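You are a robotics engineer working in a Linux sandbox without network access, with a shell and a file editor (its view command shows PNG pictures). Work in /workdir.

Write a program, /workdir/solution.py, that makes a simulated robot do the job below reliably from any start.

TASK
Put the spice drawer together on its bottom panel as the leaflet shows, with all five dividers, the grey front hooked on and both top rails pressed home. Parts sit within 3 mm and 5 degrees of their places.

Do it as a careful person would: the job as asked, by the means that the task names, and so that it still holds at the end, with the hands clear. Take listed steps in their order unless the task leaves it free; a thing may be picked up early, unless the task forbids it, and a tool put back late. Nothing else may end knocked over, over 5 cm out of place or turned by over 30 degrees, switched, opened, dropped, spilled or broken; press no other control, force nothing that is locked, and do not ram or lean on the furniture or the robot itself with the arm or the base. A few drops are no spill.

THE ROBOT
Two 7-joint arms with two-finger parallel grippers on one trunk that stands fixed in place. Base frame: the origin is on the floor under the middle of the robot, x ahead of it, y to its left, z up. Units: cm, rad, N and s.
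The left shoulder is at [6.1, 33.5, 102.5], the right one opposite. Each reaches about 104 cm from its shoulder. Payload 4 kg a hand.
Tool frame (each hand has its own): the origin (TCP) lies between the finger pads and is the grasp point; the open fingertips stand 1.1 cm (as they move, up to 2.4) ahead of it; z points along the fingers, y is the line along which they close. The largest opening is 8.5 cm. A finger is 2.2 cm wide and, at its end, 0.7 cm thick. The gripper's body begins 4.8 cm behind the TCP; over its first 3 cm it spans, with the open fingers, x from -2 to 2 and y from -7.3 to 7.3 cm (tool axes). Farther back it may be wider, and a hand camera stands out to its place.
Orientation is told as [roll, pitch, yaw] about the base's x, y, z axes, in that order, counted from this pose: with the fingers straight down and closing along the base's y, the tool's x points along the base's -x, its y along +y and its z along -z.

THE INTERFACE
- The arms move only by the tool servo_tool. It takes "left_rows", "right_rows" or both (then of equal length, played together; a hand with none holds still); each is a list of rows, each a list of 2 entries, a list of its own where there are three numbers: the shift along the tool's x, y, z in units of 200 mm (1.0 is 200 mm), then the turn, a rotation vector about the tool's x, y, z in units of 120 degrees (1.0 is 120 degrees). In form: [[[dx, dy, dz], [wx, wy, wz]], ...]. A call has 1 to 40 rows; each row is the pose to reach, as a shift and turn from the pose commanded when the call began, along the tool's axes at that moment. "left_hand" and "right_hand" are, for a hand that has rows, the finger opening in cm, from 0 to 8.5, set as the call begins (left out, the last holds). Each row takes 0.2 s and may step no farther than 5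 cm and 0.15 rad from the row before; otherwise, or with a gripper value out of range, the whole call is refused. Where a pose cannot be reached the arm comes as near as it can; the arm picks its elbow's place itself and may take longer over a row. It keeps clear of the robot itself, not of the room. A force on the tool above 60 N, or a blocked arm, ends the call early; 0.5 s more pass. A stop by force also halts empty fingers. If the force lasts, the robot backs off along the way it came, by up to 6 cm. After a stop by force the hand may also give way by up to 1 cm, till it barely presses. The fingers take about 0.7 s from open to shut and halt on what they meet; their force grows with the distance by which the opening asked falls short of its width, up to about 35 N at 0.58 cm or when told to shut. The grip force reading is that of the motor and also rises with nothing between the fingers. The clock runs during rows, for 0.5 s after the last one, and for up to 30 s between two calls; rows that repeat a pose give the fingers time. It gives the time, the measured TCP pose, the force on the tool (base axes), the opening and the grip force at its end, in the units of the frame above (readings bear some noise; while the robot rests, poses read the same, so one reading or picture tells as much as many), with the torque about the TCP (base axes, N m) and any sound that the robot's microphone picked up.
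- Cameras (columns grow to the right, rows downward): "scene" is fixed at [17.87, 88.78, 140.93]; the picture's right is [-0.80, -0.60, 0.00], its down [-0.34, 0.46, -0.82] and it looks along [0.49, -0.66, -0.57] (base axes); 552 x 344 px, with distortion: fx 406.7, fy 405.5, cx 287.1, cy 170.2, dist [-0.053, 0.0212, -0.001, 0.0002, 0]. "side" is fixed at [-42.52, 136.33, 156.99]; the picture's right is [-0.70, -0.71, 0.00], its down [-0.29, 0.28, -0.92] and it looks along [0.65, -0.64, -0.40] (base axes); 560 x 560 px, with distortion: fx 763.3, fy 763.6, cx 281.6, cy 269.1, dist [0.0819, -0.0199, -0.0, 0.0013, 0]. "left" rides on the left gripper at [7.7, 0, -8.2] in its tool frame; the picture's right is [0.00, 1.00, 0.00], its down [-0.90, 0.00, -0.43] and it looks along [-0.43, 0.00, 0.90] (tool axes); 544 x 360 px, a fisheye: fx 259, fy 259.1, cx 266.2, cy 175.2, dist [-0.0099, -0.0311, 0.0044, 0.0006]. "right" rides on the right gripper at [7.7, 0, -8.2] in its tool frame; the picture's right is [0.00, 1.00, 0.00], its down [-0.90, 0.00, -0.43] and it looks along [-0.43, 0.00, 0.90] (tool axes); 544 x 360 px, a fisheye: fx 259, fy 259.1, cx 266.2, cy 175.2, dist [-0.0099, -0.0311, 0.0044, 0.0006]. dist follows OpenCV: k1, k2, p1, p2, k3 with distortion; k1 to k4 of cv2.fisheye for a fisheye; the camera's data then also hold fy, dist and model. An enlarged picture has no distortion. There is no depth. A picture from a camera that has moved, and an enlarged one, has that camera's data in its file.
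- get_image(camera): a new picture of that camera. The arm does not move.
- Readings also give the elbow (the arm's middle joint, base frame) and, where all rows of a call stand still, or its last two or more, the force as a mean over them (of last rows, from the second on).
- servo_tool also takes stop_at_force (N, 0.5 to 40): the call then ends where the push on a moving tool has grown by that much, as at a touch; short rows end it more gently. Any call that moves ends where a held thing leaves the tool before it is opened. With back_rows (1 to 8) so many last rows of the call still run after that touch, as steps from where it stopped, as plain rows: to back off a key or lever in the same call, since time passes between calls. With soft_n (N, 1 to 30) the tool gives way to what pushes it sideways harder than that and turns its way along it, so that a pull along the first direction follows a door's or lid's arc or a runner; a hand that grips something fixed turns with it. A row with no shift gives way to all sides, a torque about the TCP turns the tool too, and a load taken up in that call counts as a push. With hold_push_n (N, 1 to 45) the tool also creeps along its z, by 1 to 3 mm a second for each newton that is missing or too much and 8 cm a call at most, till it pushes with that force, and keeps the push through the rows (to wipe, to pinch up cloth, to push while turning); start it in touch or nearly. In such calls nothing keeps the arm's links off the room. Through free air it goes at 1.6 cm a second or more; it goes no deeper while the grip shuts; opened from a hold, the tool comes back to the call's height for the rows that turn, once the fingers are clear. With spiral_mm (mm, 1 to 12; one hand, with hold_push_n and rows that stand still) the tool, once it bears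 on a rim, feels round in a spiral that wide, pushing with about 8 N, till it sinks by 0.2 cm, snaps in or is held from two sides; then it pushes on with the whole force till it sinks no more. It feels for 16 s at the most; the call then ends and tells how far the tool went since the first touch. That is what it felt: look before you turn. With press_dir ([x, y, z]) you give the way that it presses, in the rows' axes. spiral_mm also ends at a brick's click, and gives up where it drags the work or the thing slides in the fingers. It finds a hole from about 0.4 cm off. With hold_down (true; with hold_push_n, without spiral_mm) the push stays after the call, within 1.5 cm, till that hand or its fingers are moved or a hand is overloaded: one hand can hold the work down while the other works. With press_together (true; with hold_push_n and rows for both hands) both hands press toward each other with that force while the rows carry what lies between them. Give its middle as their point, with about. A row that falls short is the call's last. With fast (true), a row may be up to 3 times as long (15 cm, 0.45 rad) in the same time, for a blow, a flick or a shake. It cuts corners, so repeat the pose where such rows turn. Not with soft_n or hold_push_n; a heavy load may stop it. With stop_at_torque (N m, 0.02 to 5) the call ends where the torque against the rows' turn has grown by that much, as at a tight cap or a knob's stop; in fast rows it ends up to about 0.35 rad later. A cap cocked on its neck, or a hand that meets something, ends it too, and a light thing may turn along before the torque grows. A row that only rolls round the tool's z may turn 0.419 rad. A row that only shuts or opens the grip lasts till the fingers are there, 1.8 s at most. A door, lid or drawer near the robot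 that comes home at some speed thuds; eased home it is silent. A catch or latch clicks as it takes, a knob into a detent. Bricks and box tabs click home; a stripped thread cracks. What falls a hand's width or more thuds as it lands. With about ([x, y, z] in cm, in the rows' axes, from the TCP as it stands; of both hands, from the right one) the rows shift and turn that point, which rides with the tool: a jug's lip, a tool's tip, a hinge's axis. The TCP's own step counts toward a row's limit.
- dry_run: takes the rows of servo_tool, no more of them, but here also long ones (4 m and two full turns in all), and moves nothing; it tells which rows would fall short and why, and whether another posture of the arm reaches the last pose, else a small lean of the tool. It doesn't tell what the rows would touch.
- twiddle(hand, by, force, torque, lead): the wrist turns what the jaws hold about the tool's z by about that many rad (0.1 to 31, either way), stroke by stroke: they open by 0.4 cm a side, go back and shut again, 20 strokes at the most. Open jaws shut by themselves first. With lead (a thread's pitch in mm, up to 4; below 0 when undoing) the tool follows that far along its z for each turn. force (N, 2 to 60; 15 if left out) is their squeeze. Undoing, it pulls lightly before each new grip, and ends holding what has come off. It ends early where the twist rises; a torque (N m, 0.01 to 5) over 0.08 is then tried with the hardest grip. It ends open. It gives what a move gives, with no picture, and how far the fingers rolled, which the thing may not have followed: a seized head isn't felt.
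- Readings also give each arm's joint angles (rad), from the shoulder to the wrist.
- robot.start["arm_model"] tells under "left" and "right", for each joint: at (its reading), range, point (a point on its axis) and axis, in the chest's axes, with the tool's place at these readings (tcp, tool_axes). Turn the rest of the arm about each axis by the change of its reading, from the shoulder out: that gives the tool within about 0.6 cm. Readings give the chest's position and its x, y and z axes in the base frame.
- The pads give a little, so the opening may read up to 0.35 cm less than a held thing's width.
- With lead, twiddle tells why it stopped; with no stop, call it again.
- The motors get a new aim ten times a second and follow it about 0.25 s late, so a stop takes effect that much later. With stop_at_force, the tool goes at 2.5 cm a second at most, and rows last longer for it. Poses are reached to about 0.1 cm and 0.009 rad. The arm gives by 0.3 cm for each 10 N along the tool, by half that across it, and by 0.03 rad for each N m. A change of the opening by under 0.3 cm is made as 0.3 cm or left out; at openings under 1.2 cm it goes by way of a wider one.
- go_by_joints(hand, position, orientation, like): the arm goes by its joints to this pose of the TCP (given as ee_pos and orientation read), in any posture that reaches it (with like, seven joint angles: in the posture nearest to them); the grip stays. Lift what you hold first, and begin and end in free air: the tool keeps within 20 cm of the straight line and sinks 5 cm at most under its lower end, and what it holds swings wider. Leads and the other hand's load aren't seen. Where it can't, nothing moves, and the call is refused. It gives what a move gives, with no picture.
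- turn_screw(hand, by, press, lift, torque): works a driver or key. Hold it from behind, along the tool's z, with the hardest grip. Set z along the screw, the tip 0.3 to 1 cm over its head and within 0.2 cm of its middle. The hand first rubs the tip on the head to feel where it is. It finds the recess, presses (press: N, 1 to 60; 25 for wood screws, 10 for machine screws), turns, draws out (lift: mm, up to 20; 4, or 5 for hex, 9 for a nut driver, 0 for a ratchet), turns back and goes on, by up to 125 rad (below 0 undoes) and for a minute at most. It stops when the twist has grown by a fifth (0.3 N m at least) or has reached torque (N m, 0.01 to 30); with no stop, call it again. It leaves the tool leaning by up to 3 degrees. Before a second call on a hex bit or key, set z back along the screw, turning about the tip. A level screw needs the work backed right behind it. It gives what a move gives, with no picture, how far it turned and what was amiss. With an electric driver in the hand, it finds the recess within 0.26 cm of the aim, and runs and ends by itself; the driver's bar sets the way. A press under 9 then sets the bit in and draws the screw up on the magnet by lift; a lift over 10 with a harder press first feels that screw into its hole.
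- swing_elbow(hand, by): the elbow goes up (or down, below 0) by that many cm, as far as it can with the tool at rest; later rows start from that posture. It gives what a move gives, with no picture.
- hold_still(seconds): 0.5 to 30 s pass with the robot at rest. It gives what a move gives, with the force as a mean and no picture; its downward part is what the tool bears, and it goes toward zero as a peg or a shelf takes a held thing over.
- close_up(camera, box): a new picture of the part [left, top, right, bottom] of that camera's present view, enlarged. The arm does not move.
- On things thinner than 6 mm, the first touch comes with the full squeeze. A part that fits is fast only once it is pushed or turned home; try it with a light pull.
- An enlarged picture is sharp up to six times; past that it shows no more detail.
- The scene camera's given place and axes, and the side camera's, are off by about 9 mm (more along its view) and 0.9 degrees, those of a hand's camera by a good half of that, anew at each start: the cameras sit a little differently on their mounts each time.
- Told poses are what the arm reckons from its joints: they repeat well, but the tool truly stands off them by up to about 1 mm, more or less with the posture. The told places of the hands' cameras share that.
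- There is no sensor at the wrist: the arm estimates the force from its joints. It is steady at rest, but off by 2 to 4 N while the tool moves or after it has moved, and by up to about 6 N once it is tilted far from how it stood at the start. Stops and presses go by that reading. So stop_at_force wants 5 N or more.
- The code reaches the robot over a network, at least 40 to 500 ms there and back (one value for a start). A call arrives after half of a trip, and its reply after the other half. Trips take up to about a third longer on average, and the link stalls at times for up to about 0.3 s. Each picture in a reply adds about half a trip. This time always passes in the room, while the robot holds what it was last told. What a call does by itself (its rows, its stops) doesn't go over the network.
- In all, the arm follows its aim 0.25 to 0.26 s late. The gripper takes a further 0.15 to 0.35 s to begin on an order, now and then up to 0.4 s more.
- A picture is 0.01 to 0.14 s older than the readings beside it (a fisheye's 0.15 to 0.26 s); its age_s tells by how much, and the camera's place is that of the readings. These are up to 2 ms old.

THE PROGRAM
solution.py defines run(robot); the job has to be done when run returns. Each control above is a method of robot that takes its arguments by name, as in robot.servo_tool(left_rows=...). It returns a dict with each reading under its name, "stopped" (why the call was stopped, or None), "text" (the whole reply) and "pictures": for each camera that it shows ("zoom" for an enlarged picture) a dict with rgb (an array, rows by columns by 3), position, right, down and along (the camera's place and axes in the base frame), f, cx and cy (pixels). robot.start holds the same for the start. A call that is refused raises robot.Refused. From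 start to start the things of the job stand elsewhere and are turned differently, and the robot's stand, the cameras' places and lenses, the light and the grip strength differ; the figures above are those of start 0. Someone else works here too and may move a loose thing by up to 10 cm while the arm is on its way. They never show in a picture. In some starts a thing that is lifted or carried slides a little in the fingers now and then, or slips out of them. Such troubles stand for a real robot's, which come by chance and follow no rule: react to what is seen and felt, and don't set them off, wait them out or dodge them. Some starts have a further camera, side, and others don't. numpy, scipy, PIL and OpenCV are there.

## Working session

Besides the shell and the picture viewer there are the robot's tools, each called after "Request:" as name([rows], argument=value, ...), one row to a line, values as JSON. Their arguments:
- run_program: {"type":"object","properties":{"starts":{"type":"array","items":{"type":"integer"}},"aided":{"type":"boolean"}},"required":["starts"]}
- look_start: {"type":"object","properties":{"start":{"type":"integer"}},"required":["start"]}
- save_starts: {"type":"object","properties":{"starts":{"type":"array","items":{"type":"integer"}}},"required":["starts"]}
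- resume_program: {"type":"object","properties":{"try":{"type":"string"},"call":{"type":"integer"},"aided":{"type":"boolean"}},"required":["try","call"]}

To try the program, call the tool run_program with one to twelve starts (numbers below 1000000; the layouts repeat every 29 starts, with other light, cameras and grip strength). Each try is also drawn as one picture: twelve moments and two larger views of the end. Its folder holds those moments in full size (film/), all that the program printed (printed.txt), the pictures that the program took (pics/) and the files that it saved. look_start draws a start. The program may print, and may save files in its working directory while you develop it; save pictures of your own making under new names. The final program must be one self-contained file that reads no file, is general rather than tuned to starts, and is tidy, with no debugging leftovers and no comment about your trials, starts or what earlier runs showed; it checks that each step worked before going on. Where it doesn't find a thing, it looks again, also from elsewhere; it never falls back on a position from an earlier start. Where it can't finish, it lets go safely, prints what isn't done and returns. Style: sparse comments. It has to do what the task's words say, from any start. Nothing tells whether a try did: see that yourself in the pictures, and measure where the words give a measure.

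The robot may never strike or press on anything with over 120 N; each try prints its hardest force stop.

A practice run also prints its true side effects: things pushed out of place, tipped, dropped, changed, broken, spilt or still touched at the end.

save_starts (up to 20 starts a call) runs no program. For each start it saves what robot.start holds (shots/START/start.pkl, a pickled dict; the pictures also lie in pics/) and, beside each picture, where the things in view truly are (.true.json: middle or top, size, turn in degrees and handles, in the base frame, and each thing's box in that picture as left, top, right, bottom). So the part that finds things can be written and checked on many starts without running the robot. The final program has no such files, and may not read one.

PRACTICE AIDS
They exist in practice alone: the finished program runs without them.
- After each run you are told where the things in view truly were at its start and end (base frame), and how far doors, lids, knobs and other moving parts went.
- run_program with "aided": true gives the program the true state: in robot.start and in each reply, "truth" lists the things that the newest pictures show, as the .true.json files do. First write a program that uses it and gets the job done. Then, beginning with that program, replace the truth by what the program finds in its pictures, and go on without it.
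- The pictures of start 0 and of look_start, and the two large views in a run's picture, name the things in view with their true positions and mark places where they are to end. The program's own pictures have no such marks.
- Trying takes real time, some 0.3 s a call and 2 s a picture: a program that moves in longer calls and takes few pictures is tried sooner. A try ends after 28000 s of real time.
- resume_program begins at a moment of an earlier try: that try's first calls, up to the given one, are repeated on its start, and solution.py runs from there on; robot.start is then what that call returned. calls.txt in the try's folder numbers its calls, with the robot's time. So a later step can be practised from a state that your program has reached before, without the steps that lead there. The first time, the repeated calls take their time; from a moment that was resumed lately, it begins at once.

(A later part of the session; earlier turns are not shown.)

View /workdir/view/m.png

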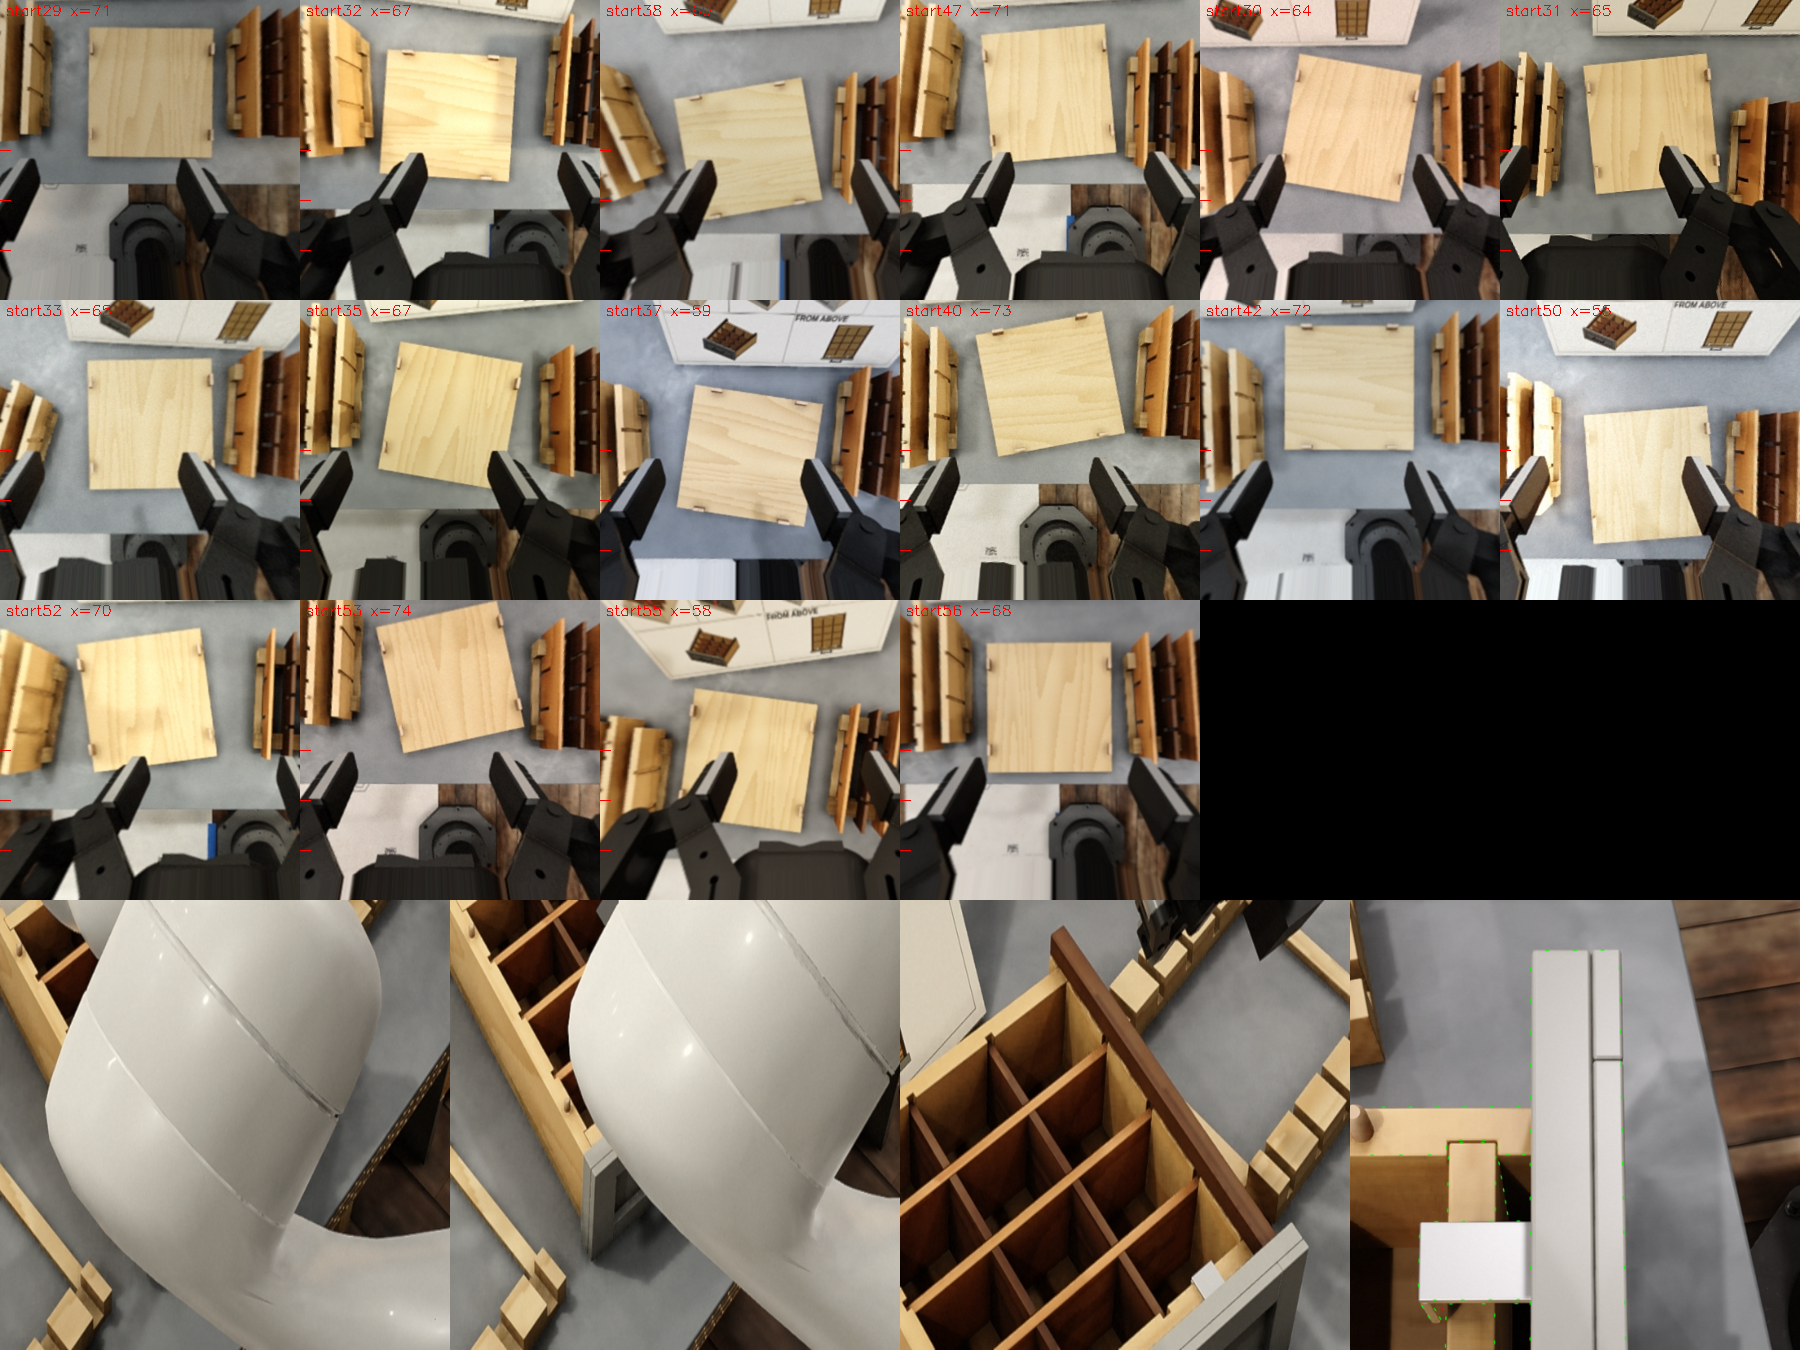

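```bash
cd /workdir; ls; ls src dev; wc -l src/* dev/*.py; cat src/a_geom.py src/b_parts.py
```

```text
dev
pics
runs
shots
solution.py
src
start0
view
dev:
aid.py
base.py
build.sh
data.py
ex1.py
geo.pkl
geomfit.py
mont.py
summ.py
t1.py
t2.py
t3.py
t4.py
t5.py
t6.py
t7.py
t8.py
tools.py
x1.py
x2.py
x3.py
x4.py

src:
a_geom.py
b_parts.py
c_vision.py
d_arms.py
e_find.py
  110 src/a_geom.py
   63 src/b_parts.py
  210 src/c_vision.py
  227 src/d_arms.py
   98 src/e_find.py
   15 dev/aid.py
  101 dev/base.py
   41 dev/data.py
   33 dev/ex1.py
   71 dev/geomfit.py
   14 dev/mont.py
   13 dev/summ.py
   11 dev/t1.py
   21 dev/t2.py
    9 dev/t3.py
   21 dev/t4.py
   13 dev/t5.py
   20 dev/t6.py
   22 dev/t7.py
   15 dev/t8.py
   36 dev/tools.py
   27 dev/x1.py
  244 dev/x2.py
  303 dev/x3.py
   22 dev/x4.py
 1760 total
"""Assembles the spice drawer. Units: cm, rad, N."""
import copy
import itertools
import math

import cv2
import numpy as np
from scipy.spatial.transform import Rotation

HANDS = ("left", "right")
DOWN = np.diag([-1.0, 1.0, -1.0])


def pose(p=(0, 0, 0), rotvec=(0, 0, 0)):
    T = np.eye(4)
    T[:3, :3] = cv2.Rodrigues(np.array(rotvec, float))[0]
    T[:3, 3] = p
    return T


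def frame(p, R):
    T = pose(p)
    T[:3, :3] = R
    return T


def flat(x, y, z, yaw=0.0):
    return pose((x, y, z), (0, 0, yaw))


def inv(T):
    return frame(-T[:3, :3].T @ T[:3, 3], T[:3, :3].T)


def twist(T):
    return np.r_[T[:3, 3], Rotation.from_matrix(T[:3, :3]).as_rotvec()]


def apply(T, P):
    return np.asarray(P, float) @ T[:3, :3].T + T[:3, 3]


def raised(T, dz):
    return pose((0, 0, dz)) @ T


def yaw_of(T):
    return math.atan2(T[1, 0], T[0, 0])


def unit(v):
    v = np.asarray(v, float)
    return v / np.maximum(np.linalg.norm(v, axis=-1, keepdims=True), 1e-9)


def span(x, y, z):
    return [[min(x), min(y), min(z)], [max(x), max(y), max(z)]]


class Shape:
    """A union of boxes, with points along its outer edges. Trim hides what lies behind it but gives no edges."""

    def __init__(self, boxes, trim=(), step=0.7):
        solid = np.array(boxes, float).reshape(-1, 2, 3)
        self.boxes = np.array(list(boxes) + list(trim), float)
        self.lo, self.hi = self.boxes[:, 0].min(0), self.boxes[:, 1].max(0)
        rows = []
        for a in range(3):
            b, c = (a + 1) % 3, (a + 2) % 3
            cuts = np.unique(solid[:, :, a].round(4))
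            for u, v in sorted({(p[i, b], p[j, c]) for p in solid for i in (0, 1) for j in (0, 1)}):
                probe = np.zeros((len(cuts) - 1, 4, 3))
                probe[..., a] = (cuts[1:] + cuts[:-1])[:, None] / 2
                probe[..., b] = u + np.array([-1, -1, 1, 1]) * 0.005
                probe[..., c] = v + np.array([-1, 1, -1, 1]) * 0.005
                filled = ((probe[..., None, :] > solid[:, 0]) & (probe[..., None, :] < solid[:, 1])).all(-1).any(-1)
                corner = np.where(filled.sum(1) == 1, filled.argmax(1), -1)
                for k, run in itertools.groupby(range(len(corner)), lambda i: corner[i]):
                    run = list(run)
                    start, length = cuts[run[0]], cuts[run[-1] + 1] - cuts[run[0]]
                    if k < 0 or length < 0.3:
                        continue
                    n = max(2 if length > 0.5 else 1, round(length / step))
                    for i in range(n):
                        row = np.zeros((4, 3))
                        row[0, [a, b, c]] = start + 0.06 + (length - 0.12) * (i + 0.5) / n, u, v
                        row[1, a] = (length - 0.12) / n
                        row[2, b] = 1 if k < 2 else -1
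                        row[3, c] = 1 if k % 2 == 0 else -1
                        rows.append(row)
        rows = np.array(rows).reshape(-1, 4, 3)
        self.points, self.along, self.normals = rows[:, 0], rows[:, 1], rows[:, 2:]

    def hits(self, origin, points):
        """Which of the sight lines from origin to the points pass through the shape."""
        with np.errstate(divide="ignore", invalid="ignore"):
            k = 1 / (points - origin + 1e-12)

        def through(boxes, k):
            t0, t1 = (boxes[:, 0] - origin) * k[:, None], (boxes[:, 1] - origin) * k[:, None]
            near, far = np.minimum(t0, t1).max(-1), np.maximum(t0, t1).min(-1)
            return ((near < far) & (far > 0) & (near < 1)).any(1)

        hit = through(np.array([[self.lo, self.hi]]), k)
        hit[hit] = through(self.boxes, k[hit])
        return hit

    def distance(self, points):
        gap = np.maximum(self.boxes[:, 0] - points[:, None], points[:, None] - self.boxes[:, 1])
        return (np.linalg.norm(np.maximum(gap, 0), axis=-1) + np.minimum(gap.max(-1), 0)).min(1)


# Each part's axes: x along it, z up, origin in the middle of its underside. Grooves and hooks face +y.
SIGNS = (-1, 1)
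PANEL_TOP, WALL = 1.2, 5.6
SIDE_Y, END_X, FRONT_X = 11.35, 10.9, 13.45
DARK_Y, LIGHT_X = (-3.6, 3.6), (-5.4, 0.0, 5.4)
PEG_X, HOOK_X = 8.125, 7.2
GROOVE = 0.4


def around(centre, half):
    return centre - half, centre + half


def between(length, cuts):
    ends = [-length / 2] + [c + s * w / 2 for c, w in sorted(cuts) for s in SIGNS] + [length / 2]
    return list(zip(ends[::2], ends[1::2]))


def grooved(length, thick, grooves):
    t = thick / 2
    return [span(around(0, length / 2), (-t, t - GROOVE), (0, WALL))] + [
        span(x, (t - GROOVE, t), (0, WALL)) for x in between(length, grooves)]


def slotted(length, slots, whole, cut):
    return [span(around(0, length / 2), (-0.3, 0.3), whole)] + [
        span(x, (-0.3, 0.3), cut) for x in between(length, [(c, 0.7) for c in slots])]


SHAPES = {
    "panel": Shape([span((-12.5, 12.5), (-12, 12), (0, PANEL_TOP))] + [
        span(around(a * PEG_X, 1.09), around(b * SIDE_Y, 0.28), (PANEL_TOP, 2.36)) for a in SIGNS for b in SIGNS]),
    "side": Shape(grooved(24.96, 1.3, [(x, 0.7) for x in LIGHT_X] + [(s * END_X, 1.3) for s in SIGNS]),
                  [span(around(s * PEG_X, 0.3), (-0.3, 0.3), (WALL, 6.4)) for s in SIGNS]),
    "end": Shape(grooved(22.1, 1.2, [(y, 0.7) for y in DARK_Y])),
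    "dark": Shape(slotted(21.3, LIGHT_X, (0, 2.45), (2.45, 5))),
    "light": Shape(slotted(22.1, DARK_Y, (2.55, 5), (0, 2.55))),
    "rail": Shape([span((-12.48, 12.48), (-0.64, 0.64), (0, 1.27))]),
    "front": Shape([span((-12.83, 12.83), (-0.89, 0.89), (0, 8.77))] + [
        box for s in SIGNS for box in (span(around(s * HOOK_X, 0.9), (0.89, 3.44), (6.55, 6.8)),
                                       span(around(s * HOOK_X, 0.9), (3.19, 3.44), (5.2, 6.55)))],
                   [span((-5.2, 5.2), (-3.1, -2.2), (3.9, 4.9))]),
}
HEIGHT = {"panel": PANEL_TOP, "side": WALL, "end": WALL, "dark": 5.0, "light": 5.0, "rail": 1.27, "front": 8.77}
THICK = {"panel": 24.0, "side": 1.3, "end": 1.2, "dark": 0.6, "light": 0.6, "rail": 1.3, "front": 1.8}


def fingertip(opening):
    return 2.38 - 1.28 * (opening / 8.5) ** 2.2


def gripper_shape(opening, whole=False):
    w, tip = opening / 2, fingertip(opening)
    boxes = [span((-3.9, 3.9), (-4.4, 4.4), (-15, -6.6))]
    for s in SIGNS:
        boxes += [span((-1.2, 1.2), (s * w, s * (w + 0.9)), (tip - 2, tip)),
                  span((-1.2, 1.2), (s * w, s * (w + 1.5)), (tip - 4.2, tip - 2)),
                  span((-2, 2), (s * w, s * max(w + 3.1, 4.8)), (-8, tip - 4.2))]
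    if whole:
        boxes += [span((3.9, 10.5), (-3, 3), (-13, -7)), span((-4.7, 4.7), (-4.7, 4.7), (-36, -15))]
    return Shape([], boxes)
```

```bash
cd /workdir; cat src/c_vision.py
```

```text
class Node:
    """A rigid transform, and how far it may lie from its first value (per axis; 0 fixes the axis)."""

    def __init__(self, T, sigma=(0,) * 6):
        self.T = np.array(T)
        self.loosen(sigma)

    def loosen(self, sigma):
        self.prior, self.sigma = self.T.copy(), np.array(sigma, float)


class Chained:
    chain = ()

    @property
    def T(self):
        T = np.eye(4)
        for node in self.chain:
            T = T @ node.T
        return T


class Body(Chained):
    def __init__(self, shape, chain, kind=None):
        self.shape, self.chain, self.kind = shape, list(chain), kind


def camera_pose(picture):
    axes = np.array([picture["right"], picture["down"], picture["along"]]).T
    return frame(picture["position"], Rotation.from_matrix(axes).as_matrix())


class View(Chained):
    def __init__(self, picture, chain, screens=()):
        self.picture, self.chain, self.screens = picture, list(chain), list(screens)
        self.rgb = np.asarray(picture["rgb"], np.float32)
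        self.size = np.array(self.rgb.shape[1::-1])

    def pixels(self, P):
        """Pixels of points given in the camera's own axes."""
        p = self.picture
        k = p.get("dist")
        if p.get("model") == "fisheye":
            r = np.hypot(P[..., 0], P[..., 1]) + 1e-9
            a = np.minimum(np.arctan2(r, P[..., 2]), 1.5)
            xy = P[..., :2] * (a * (1 + k[0] * a**2 + k[1] * a**4 + k[2] * a**6 + k[3] * a**8) / r)[..., None]
        else:
            xy = P[..., :2] / np.maximum(P[..., 2:], 1e-3)
            if k is not None:
                r2 = np.minimum((xy**2).sum(-1, keepdims=True), 1.5)
                xy = xy * (1 + k[0] * r2 + k[1] * r2**2)
        return xy * [p["f"], p.get("fy", p["f"])] + [p["cx"], p["cy"]]

    def project(self, P):
        return self.pixels(apply(inv(self.T), P))

    def sees(self, P, bodies=(), border=3):
        T = self.T
        local = apply(inv(T), P)
        uv = self.pixels(local)
        ok = (uv > border).all(1) & (uv < self.size - 1 - border).all(1) & (unit(local)[:, 2] > 0.5)
        for body in list(bodies) + self.screens:
            back = inv(body.T)
            ok[ok] = ~body.shape.hits(apply(back, T[:3, 3]), apply(back, P[ok]))
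        return ok

    def sample(self, image, uv):
        uv = uv.astype(np.float32)
        return cv2.remap(image, uv[..., 0], uv[..., 1], cv2.INTER_LINEAR, borderMode=cv2.BORDER_REPLICATE)


class Edges:
    """The visible edge points of a body in a view, with the picture's contrast across each of them."""
    HALF = 24

    def __init__(self, view, body, scene, reach):
        self.view, self.body = view, body
        shape, T, C = body.shape, body.T, view.T
        P, normals = apply(T, shape.points), shape.normals @ T[:3, :3].T
        facing = np.einsum("ijk,ik->ij", normals, unit(C[:3, 3] - P))
        ok = facing.max(1) > 0.12
        ok[ok] = view.sees(P[ok] + 0.03 * normals[ok].sum(1), scene)
        D = shape.along @ T[:3, :3].T
        tangent = view.project(P + D / 2) - view.project(P - D / 2)
        scale = view.picture["f"] / np.linalg.norm(P - C[:3, 3], axis=1)
        length = np.linalg.norm(tangent, axis=1)
        ok &= length > 0.2 * scale * np.linalg.norm(D, axis=1)
        self.index = np.flatnonzero(ok)
        self.n = len(self.index)
        if not self.n:
            return
        self.local, self.scale, self.facing, tangent = shape.points[ok], scale[ok], facing[ok], tangent[ok]
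        self.uv = view.project(P[ok])
        self.normal = unit(tangent[:, ::-1] * [-1, 1])
        self.pitch = max(0.5, reach * np.median(self.scale) / self.HALF)
        offsets = np.arange(-self.HALF - 1, self.HALF + 2) * self.pitch
        line = self.uv[:, None] + offsets[:, None] * self.normal[:, None]
        image = cv2.GaussianBlur(view.rgb, (0, 0), max(0.7, 0.7 * self.pitch))
        profile = sum(view.sample(image, line + t * tangent[:, None]) for t in np.linspace(-0.4, 0.4, 5)) / 5
        slope = (profile[:, 2:] - profile[:, :-2]) * max(1, 1 / self.pitch)
        grey = slope.mean(-1, keepdims=True)
        c = np.sqrt(grey[..., 0] ** 2 + 3 * ((slope - grey) ** 2).sum(-1))
        contrast = c[:, 1:-1] / (profile[:, 2:-2].mean(-1) + 25)
        peak = (c[:, 1:-1] >= c[:, :-2]) & (c[:, 1:-1] > c[:, 2:]) & (contrast > 0.025)
        bend = np.minimum(c[:, :-2] - 2 * c[:, 1:-1] + c[:, 2:], -1e-6)
        self.peak_at = offsets[2:-2] + self.pitch * np.clip(0.5 * (c[:, :-2] - c[:, 2:]) / bend, -0.5, 0.5)
        self.peak = np.where(peak, contrast / (contrast + 0.12), 0)

    def shift(self):
        """How far each point has moved across its edge since the contrast was read (px)."""
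        return ((self.view.project(apply(self.body.T, self.local)) - self.uv) * self.normal).sum(1)

    def jacobians(self):
        view = self.view
        P = apply(self.body.T, self.local)
        uv = view.project(P)
        pull = np.stack([((view.project(P + 0.01 * e) - uv) * self.normal).sum(1) / 0.01 for e in np.eye(3)], 1)
        found = {}
        for chain, sign in ((self.body.chain, 1), (view.chain, -1)):
            T = np.eye(4)
            for node in chain:
                T = T @ node.T
                if node.sigma.any():
                    g = sign * pull @ T[:3, :3]
                    found[node] = found.get(node, 0) + np.c_[g, np.cross(apply(inv(T), P), g)]
        return found

    def match(self, width):
        """Distance to the likeliest contrast peak (px) and its weight, for a tolerance in cm."""
        miss = self.peak_at - self.shift()[:, None]
        tolerance = np.maximum(width * self.scale, 0.8)[:, None]
        like = self.peak * np.exp(-0.5 * (miss / tolerance) ** 2)
        best = like.argmax(1)[:, None]
        return np.take_along_axis(miss, best, 1)[:, 0], np.take_along_axis(like, best, 1)[:, 0]


def read_edges(views, bodies, scene, reach):
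    scene = list(dict.fromkeys(list(bodies) + list(scene)))
    found = (Edges(v, b, scene, reach) for v in views for b in bodies)
    return [e for e in found if e.n]


def fit(views, bodies, scene=(), widths=(0.2, 0.1, 0.05, 0.035)):
    """Moves all loose nodes until the bodies' edges lie on the pictures' edges. Returns the nodes' covariances."""
    covariance = {}
    for width in widths:
        edges = read_edges(views, bodies, scene, 3.5 * width)
        nodes = list(dict.fromkeys(n for x in list(views) + list(bodies) for n in x.chain if n.sigma.any()))
        if not nodes:
            break
        slot = {node: slice(6 * i, 6 * i + 6) for i, node in enumerate(nodes)}
        stiffness = np.concatenate([np.maximum(n.sigma, 1e-6) ** -2.0 for n in nodes])
        rows = []
        for e in edges:
            J = np.zeros((e.n, 6 * len(nodes)))
            for node, block in e.jacobians().items():
                J[:, slot[node]] = block
            rows.append(J)
        for _ in range(5):
            H = np.diag(stiffness)
            g = -stiffness * np.concatenate([twist(inv(n.prior) @ n.T) for n in nodes])
            for e, J in zip(edges, rows):
                miss, weight = e.match(width)
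                weight = weight / (1.0 + (0.04 * e.scale) ** 2)
                H += J.T @ (J * weight[:, None])
                g += J.T @ (weight * miss)
            step = np.linalg.solve(H, g)
            for node in nodes:
                node.T = node.T @ pose(step[slot[node]][:3], step[slot[node]][3:])
        full = np.linalg.inv(H)
        covariance = {node: full[slot[node], slot[node]] for node in nodes}
    return covariance


def sweep(views, bodies, scene, node, limits, grain):
    """Tries a grid of moves of one node (limits per axis, grain in cm) and keeps the best supported one."""
    limits = np.array(limits, float)
    sigma, node.sigma = node.sigma, limits
    edges = read_edges(views, bodies, scene, 1.2 * (np.linalg.norm(limits[:3]) + 12 * limits[3:].max()))
    blocks = [e.jacobians().get(node) for e in edges]
    node.sigma = sigma
    counts = np.ceil(limits * [1, 1, 1, 12, 12, 12] / grain)
    grid = np.array(list(itertools.product(*[np.linspace(-m, m, 2 * int(n) + 1) for m, n in zip(limits, counts)])))
    score = np.zeros(len(grid))
    for e, J in zip(edges, blocks):
        if J is None:
            continue
        at = np.arange(-e.HALF, e.HALF + 1) * e.pitch
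        tolerance = np.maximum(0.6 * grain * e.scale, 0.7 * e.pitch)[:, None, None]
        table = (e.peak[:, None] * np.exp(-0.5 * ((e.peak_at[:, None] - at[:, None]) / tolerance) ** 2)).max(2)
        table[:, [0, -1]] = table.mean(1, keepdims=True)
        for i in range(0, len(grid), 4000):
            cell = np.clip(np.rint(J @ grid[i:i + 4000].T / e.pitch) + e.HALF, 0, 2 * e.HALF).astype(np.intp)
            score[i:i + 4000] += np.take_along_axis(table, cell, 1).sum(0)
    best = grid[np.argmax(score - 1e-3 * np.abs(grid).sum(1))]
    node.T = node.T @ pose(best[:3], best[3:])


def support(views, bodies, scene=(), width=0.05):
    """The share of the bodies' visible edges that lie on contrast peaks; each axis of a body counts alike."""
    edges = read_edges(views, bodies, scene, 0.25)
    if sum(e.n for e in edges) < 12:
        return 0.0
    like = np.minimum(np.concatenate([e.match(width)[1] for e in edges]) / 0.4, 1)
    axis = np.concatenate([e.body.shape.along[e.index].argmax(1) for e in edges])
    counts = np.bincount(axis, minlength=3)
    weights = np.minimum(counts, 8) * [1, 1, 0.5]
    return float(np.bincount(axis, like, 3) / np.maximum(counts, 1) @ weights / weights.sum())
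```

```bash
cd /workdir; cat src/d_arms.py src/e_find.py
```

```text
class Trouble(Exception):
    pass


class Kinematics:
    def __init__(self, model, chest):
        self.rest, self.limits = np.array(model["at"]), np.array(model["range"])
        self.points, self.axes = apply(chest, model["point"]), unit(model["axis"]) @ chest[:3, :3].T
        self.tool = chest @ frame(model["tcp"], Rotation.from_matrix(np.array(model["tool_axes"]).T).as_matrix())
        self.skew = np.array([np.cross(np.eye(3), a) for a in self.axes])
        self.skew2 = self.skew @ self.skew
        self.shoulder = np.r_[self.points[0, :2], self.points[1, 2]]
        self.wrist = apply(inv(self.tool), self.points[5])

    def forward(self, q):
        """The tool's pose, and each joint's point and axis."""
        d = (q - self.rest)[:, None, None]
        turns = np.eye(3) + np.sin(d) * self.skew + (1 - np.cos(d)) * self.skew2
        R, t, points, axes = np.eye(3), np.zeros(3), np.empty((7, 3)), np.empty((7, 3))
        for i in range(7):
            points[i], axes[i] = R @ self.points[i] + t, R @ self.axes[i]
            R = R @ turns[i]
            t = points[i] - R @ self.points[i]
        return frame(t, R) @ self.tool, points, axes

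    def stretch(self, T):
        return np.linalg.norm(apply(T, self.wrist) - self.shoulder)

    def solve(self, T, q, settle=0, margin=0.15):
        """Joint angles for T near q, or None. The first settle steps also bring the elbow up."""
        for k in range(settle + 25):
            now, points, axes = self.forward(q)
            error = np.r_[(T[:3, 3] - now[:3, 3]) / 30, cv2.Rodrigues(T[:3, :3] @ now[:3, :3].T)[0].ravel()]
            if k >= settle and np.linalg.norm(error) < 1e-3:
                return q
            J = np.r_[np.cross(axes, now[:3, 3] - points).T / 30, axes.T]
            back = J.T @ np.linalg.inv(J @ J.T + 1e-3 * np.eye(6))
            step = back @ error
            if k < settle:
                step[2] -= 0.7 * q[2]
                step -= back @ (J @ step - error)
            q = np.clip(q + step * min(1, 0.5 / (np.abs(step).max() + 1e-9)),
                        self.limits[:, 0] + margin, self.limits[:, 1] - margin)
        return None

    def posture(self, T):
        """Elbow-up joint angles for T, or None."""
        if not 30 < self.stretch(T) < MAX_STRETCH:
            return None
        way = apply(T, self.wrist) - self.shoulder
        q = np.array([math.atan2(way[1], way[0]) * np.sign(self.axes[0, 2]), 0.7, 0, 1.3, 0, 0.9, 0])
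        spin = inv(self.forward(q)[0]) @ T
        turn = math.atan2(spin[1, 0] - spin[0, 1], spin[0, 0] + spin[1, 1]) * (self.axes[6] @ self.tool[:3, 2])
        for wrist in (turn, turn - math.copysign(2 * math.pi, turn)):
            q[6] = np.clip(wrist, -2.8, 2.8)
            found = self.solve(T, q, settle=10)
            if found is not None:
                return found
        return None

    def skeleton(self, q):
        """Points along the arm and the hand, and the radius that holds the robot's body about each."""
        T, points, _ = self.forward(q)
        knots = [points[1], points[3], points[5], apply(T, (0, 0, -7))]
        line = [a + (b - a) * t for a, b in zip(knots, knots[1:]) for t in np.linspace(0, 1, 7)]
        hand = apply(T, [(7.7, 0, -10), (0, 4, -3), (0, -4, -3), (0, 0, 0)])
        return np.r_[line, hand], np.r_[[6.0] * 21, 4.0, 3.5, 3.5, 3.0]


MAX_STRETCH, EASY_STRETCH = 72.3, 69.0


def blend(A, B, t):
    d = twist(inv(A) @ B)
    return A @ pose(t * d[:3], t * d[3:])


def densify(start, poses, pace, turn=0.13):
    rows = []
    for T in poses:
        d = twist(inv(start) @ T)
        n = max(1, math.ceil(max(np.linalg.norm(d[:3]) / pace, np.linalg.norm(d[3:]) / turn)))
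        rows += [blend(start, T, k / n) for k in range(1, n + 1)]
        start = T
    return rows


class Arm:
    def __init__(self, robot, hand, readings):
        self.robot, self.hand, self.readings = robot, hand, readings
        start = robot.start
        chest = frame(start["chest position"], np.array(start["chest axes"]).T)
        self.kin = Kinematics(start["arm_model"][hand], chest)
        self.lens = View(start["pictures"][hand], [])
        self.told_mount = inv(frame(self.T[:3, 3], self.kin.tool[:3, :3])) @ camera_pose(start["pictures"][hand])
        self.mount = Node(self.told_mount, (0.5, 0.5, 0.5, 0.01, 0.01, 0.01))
        self.aim = self.T
        self.other = None

    def read(self, name):
        return np.array(self.readings[f"{self.hand}_{name}"], float)

    @property
    def T(self):
        return frame(self.read("ee_pos"), Rotation.from_euler("xyz", self.read("orientation")).as_matrix() @ DOWN)

    @property
    def q(self):
        return self.read("joint angles")

    @property
    def opening(self):
        return float(self.read("grip_width"))

    def take(self, reply):
        self.readings.update(reply)
        return reply

    def play(self, rows, grip=None, **options):
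        """Plays poses as servo rows. Returns why the arm stopped or fell short, or None."""
        while rows:
            steps = [twist(inv(self.aim) @ T) for T in rows[:40]]
            n = next((i for i, d in enumerate(steps) if np.linalg.norm(d[3:]) > 2.8), len(steps))
            call = {self.hand + "_rows": [[list(d[:3] / 20), list(d[3:] * 1.5 / math.pi)] for d in steps[:n]]}
            if grip is not None:
                call[self.hand + "_hand"], grip = float(grip), None
            reply = self.take(self.robot.servo_tool(**call, **options))
            self.aim, rows = rows[n - 1], rows[n:]
            short = [line for line in reply["text"].splitlines() if line.startswith(self.hand + " hand")]
            if reply["stopped"] or short or "hold_push_n" in options:
                self.aim = self.T
            if reply["stopped"] or short:
                return reply["stopped"] or short[0]
        return None

    def move(self, *poses, grip=None, pace=4.0, **options):
        return self.play(densify(self.aim, poses, pace), grip, **options)

    def go(self, *poses, grip=None, pace=4.0):
        """Moves through free air, and makes sure that the tool got there."""
        for _ in range(3):
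            why = self.move(*poses, grip=grip, pace=pace)
            miss = twist(inv(self.T) @ poses[-1])
            if np.linalg.norm(miss[:3]) < 0.12 and np.linalg.norm(miss[3:]) < 0.012:
                self.aim = blend(self.aim, self.T, 0.15)
                return
            if why and (np.linalg.norm(miss[:3]) > 2 or np.linalg.norm(miss[3:]) > 0.1):
                break
            self.aim, poses = self.T, poses[-1:]
        if np.linalg.norm(miss[:3]) > 0.3 or np.linalg.norm(miss[3:]) > 0.03:
            raise Trouble(f"the {self.hand} arm did not arrive ({why})")

    def grip(self, opening):
        self.play([self.aim] * 5, opening)

    def jump(self, T, q):
        angles = Rotation.from_matrix(T[:3, :3] @ DOWN).as_euler("xyz")
        try:
            self.take(self.robot.go_by_joints(hand=self.hand, position=T[:3, 3].tolist(),
                                              orientation=angles.tolist(), like=q.tolist()))
        except self.robot.Refused as refusal:
            raise Trouble(f"the {self.hand} arm found no way ({refusal})")
        self.aim = self.T

    def drawn_in(self, T, limit=EASY_STRETCH):
        """T, shifted level toward the shoulder until the arm reaches it with ease."""
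        way = apply(T, self.kin.wrist) - self.kin.shoulder
        excess = np.linalg.norm(way[:2]) - math.sqrt(max(limit**2 - way[2] ** 2, 400))
        return pose(np.r_[-max(excess, 0) * unit(way[:2]), 0]) @ T

    def follows(self, rows):
        """The postures along the rows, if the arm can follow them from where it stands."""
        q, postures = self.q, []
        for T in rows:
            q = self.kin.solve(T, q, settle=1, margin=0.08)
            if q is None:
                return None
            postures.append(q)
        return postures

    def swing(self, A, B, long_way):
        """Poses from A to B; the tool's lean changes evenly while it turns about the vertical one way or the other."""
        spin = B[:3, :3] @ A[:3, :3].T
        yaw = math.atan2(spin[1, 0] - spin[0, 1], spin[0, 0] + spin[1, 1])
        yaw -= math.copysign(2 * math.pi, yaw) * long_way
        unturned = frame(B[:3, 3], flat(0, 0, 0, -yaw)[:3, :3] @ B[:3, :3])
        n = 2 + int(abs(yaw) / 0.4 + np.linalg.norm(B[:3, 3] - A[:3, 3]) / 12)
        poses = [blend(A, unturned, k / n) for k in range(1, n + 1)]
        return [self.drawn_in(frame(T[:3, 3], flat(0, 0, 0, yaw * k / n)[:3, :3] @ T[:3, :3]))
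                for k, T in enumerate(poses, 1)]

    def travel(self, before, after, grip=None):
        """Goes through the poses before, across in free air, and through the poses after."""
        A = before[-1] if before else self.aim
        goal = self.kin.posture(after[-1])
        for long_way in (False, True):
            poses = list(before) + self.swing(A, after[0], long_way) + list(after)
            postures = self.follows(densify(self.aim, poses, 8, 0.3))
            if postures and (goal is None or np.abs(postures[-1] - goal).max() < 1.5):
                return self.go(*poses, grip=grip)
        q = self.kin.posture(raised(after[0], 5))
        if q is None:
            raise Trouble(f"the {self.hand} arm can't reach there")
        self.go(*before, self.drawn_in(raised(A, 5)), grip=grip)
        self.jump(raised(after[0], 5), q)
        self.go(*after)

    def look(self, points=None, sigma=(0,) * 6):
        """A view from the hand's camera: the whole picture, or an enlargement of the part that holds the points."""
        if points is None:
            picture = self.robot.get_image(camera=self.hand)["pictures"][self.hand]
        else:
            uv = self.lens.pixels(apply(inv(self.T @ self.mount.T), points))
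            low = np.clip(uv.min(0) - 6, 0, self.lens.size - 50)
            high = np.clip(uv.max(0) + 6, low + 50, self.lens.size)
            picture = self.robot.close_up(camera=self.hand, box=[int(v) for v in (*low, *high)])["pictures"]["zoom"]
        tool = Node(camera_pose(picture) @ inv(self.told_mount), sigma)
        return View(picture, [tool, self.mount], [
            Body(gripper_shape(self.opening), [tool]),
            Body(gripper_shape(self.other.opening, whole=True), [Node(self.other.T)])])


def clearance(a, b):
    """The least gap between two skeletons."""
    return (np.linalg.norm(a[0][:, None] - b[0], axis=-1) - a[1][:, None] - b[1]).min()


# Warmth (log of red over blue) and lightness of each part's top, counted from those of the bench.
TINT = {"panel": (0.3, 0.25), "side": (0.28, 0.27), "end": (0.28, 0.27), "dark": (0.56, -0.43),
        "light": (0.57, 0.14), "rail": (0.6, -0.42), "front": (0.04, 0.24)}


def tints(view):
    logs = np.log(view.rgb + 8)
    both = np.dstack([logs[..., 0] - logs[..., 2], logs.mean(-1)])
    greyish = (both[..., 1] > 4.2) & (np.abs(both[..., 0]) < 0.2)
    return both - (np.median(both[greyish], 0) if greyish.mean() > 0.05 else np.float32([0, 5.1]))


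def tint_match(both, kind):
    return np.exp(-0.5 * (((both - np.float32(TINT[kind])) / np.float32([0.17, 0.24])) ** 4).sum(-1))


def from_above(view, image, z, step, radius):
    """The image as it would look from above if all lay at height z, the part of it in sight, and its middle."""
    middle = view.T[:2, 3] + 6 * view.T[:2, 2] - 4 * view.T[:2, 1]
    ticks = np.arange(-round(radius / step), round(radius / step) + 1) * step
    grid = np.dstack([*np.meshgrid(middle[0] + ticks, middle[1] + ticks), np.full((len(ticks),) * 2, z)])
    few = grid[::4, ::4]
    seen = view.sees(few.reshape(-1, 3)).reshape(few.shape[:2]).astype(np.float32)
    return view.sample(image, view.project(grid)), cv2.resize(seen, grid.shape[:2]), middle


def rectangles(view, kind, z, length, width, count):
    """Places (x, y, yaw) where the picture shows a level rectangle of this size and the part's tint at height z."""
    step = 0.2 if width < 10 else 0.4
    image, seen, middle = from_above(view, tints(view), z, step, 38)
    dx, dy = (cv2.Sobel(image, cv2.CV_32F, *d) / 8 for d in ((1, 0), (0, 1)))
    power = (dx**2 + dy**2).sum(-1) + 0.025**2
    straight, diagonal = (dx**2 - dy**2).sum(-1) / power * seen, 2 * (dx * dy).sum(-1) / power * seen
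    colour = tint_match(image, kind) * seen + 0.5 * (1 - seen)
    size = image.shape[0]
    long, wide = round(length / step), max(1, round(width / step))
    a, b = round(length / 2 / step), width / 2 / step
    found = []
    for yaw in np.arange(0, math.pi, 0.03):
        turn = cv2.getRotationMatrix2D(((size - 1) / 2,) * 2, math.degrees(yaw), 1)
        across = cv2.warpAffine(straight * math.cos(2 * yaw) + diagonal * math.sin(2 * yaw), turn, (size, size))
        hidden = 0.35 * (1 - cv2.warpAffine(seen, turn, (size, size)))
        lines = np.maximum(-across, hidden)
        flanks = cv2.dilate(cv2.blur(lines, (long - 3, 1)), np.ones((2, 1)))
        beyond = cv2.blur(lines, (round(1.2 / step), 1))
        tips = cv2.dilate(cv2.blur(np.maximum(across, hidden), (1, max(1, wide - 2))), np.ones((1, 3)))
        up, down, past = math.ceil(b), -math.floor(b), a + round(0.9 / step)
        score = np.minimum(np.roll(flanks, up, 0), np.roll(flanks, down, 0))
        score += 0.35 * (np.roll(tips, a, 1) + np.roll(tips, -a, 1))
        beyond = np.minimum(np.roll(beyond, round(b), 0), np.roll(beyond, -round(b), 0))
        score -= 0.15 * (np.roll(beyond, past, 1) + np.roll(beyond, -past, 1))
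        score *= cv2.blur(cv2.warpAffine(colour, turn, (size, size)), (long - 3, max(1, wide - 2)))
        peaks = np.argwhere((score > 0.45) & (score == cv2.dilate(score, np.ones((5, 9)))))
        for row, column in peaks:
            place = apply(flat(*middle, 0, yaw), np.array([column - (size - 1) / 2, row - (size - 1) / 2, 0]) * step)
            found.append((score[row, column], place[0], place[1], yaw))
    kept = []
    for _, x, y, yaw in sorted(found, reverse=True):
        offsets = [apply(inv(flat(k[0], k[1], 0, k[2])), (x, y, 0)) for k in kept]
        if not any(abs(d[0]) < 1.2 and abs(d[1]) < 0.5 + width / 4 and abs(math.sin(yaw - k[2])) < 0.2
                   for d, k in zip(offsets, kept)):
            kept.append((x, y, yaw))
        if len(kept) == count:
            break
    return kept


def top_only(shape, z):
    top = copy.copy(shape)
    keep = shape.points[:, 2] > z
    top.points, top.along, top.normals = shape.points[keep], shape.along[keep], shape.normals[keep]
    return top


def overlap(a, b):
    return (b.shape.distance(apply(inv(b.T) @ a.T, a.shape.points[::3])) < 0.15).mean() > 0.15


def standing(views, kind, floor, scene, count):
    """Upright parts of one kind with their undersides near the height floor, each with its score, best first."""
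    shape = SHAPES[kind]
    outline = top_only(shape, HEIGHT[kind] - 0.8) if kind in ("side", "end", "dark", "light") else shape
    turns = {"side": (0, 2), "end": (0, 2), "front": (0, 2), "panel": (0, 1)}.get(kind, (0,))
    found = []
    for view in views:
        for x, y, yaw in rectangles(view, kind, floor + HEIGHT[kind], 2 * shape.hi[0], THICK[kind], count):
            for turn in turns:
                T = flat(x, y, floor, yaw + turn * math.pi / 2)
                if any(np.abs(twist(inv(T) @ b.T) * [1, 2, 0, 0, 0, 10]).max() < 0.5 for _, b in found):
                    continue
                body = Body(outline, [Node(T, (0.4, 0.3, 0.7 if kind == "panel" else 0.1, 0, 0, 0.02))], kind)
                near = [v for v in views if v is view or np.linalg.norm(v.T[:2, 3] - (x, y)) < 26]
                fit(near, [body], scene, widths=(0.5, 0.25, 0.1, 0.05) if kind == "panel" else (0.2, 0.1, 0.05))
                found.append((support(near, [body], scene), body))
                body.shape = shape
    return sorted(found, key=lambda f: -f[0])
```

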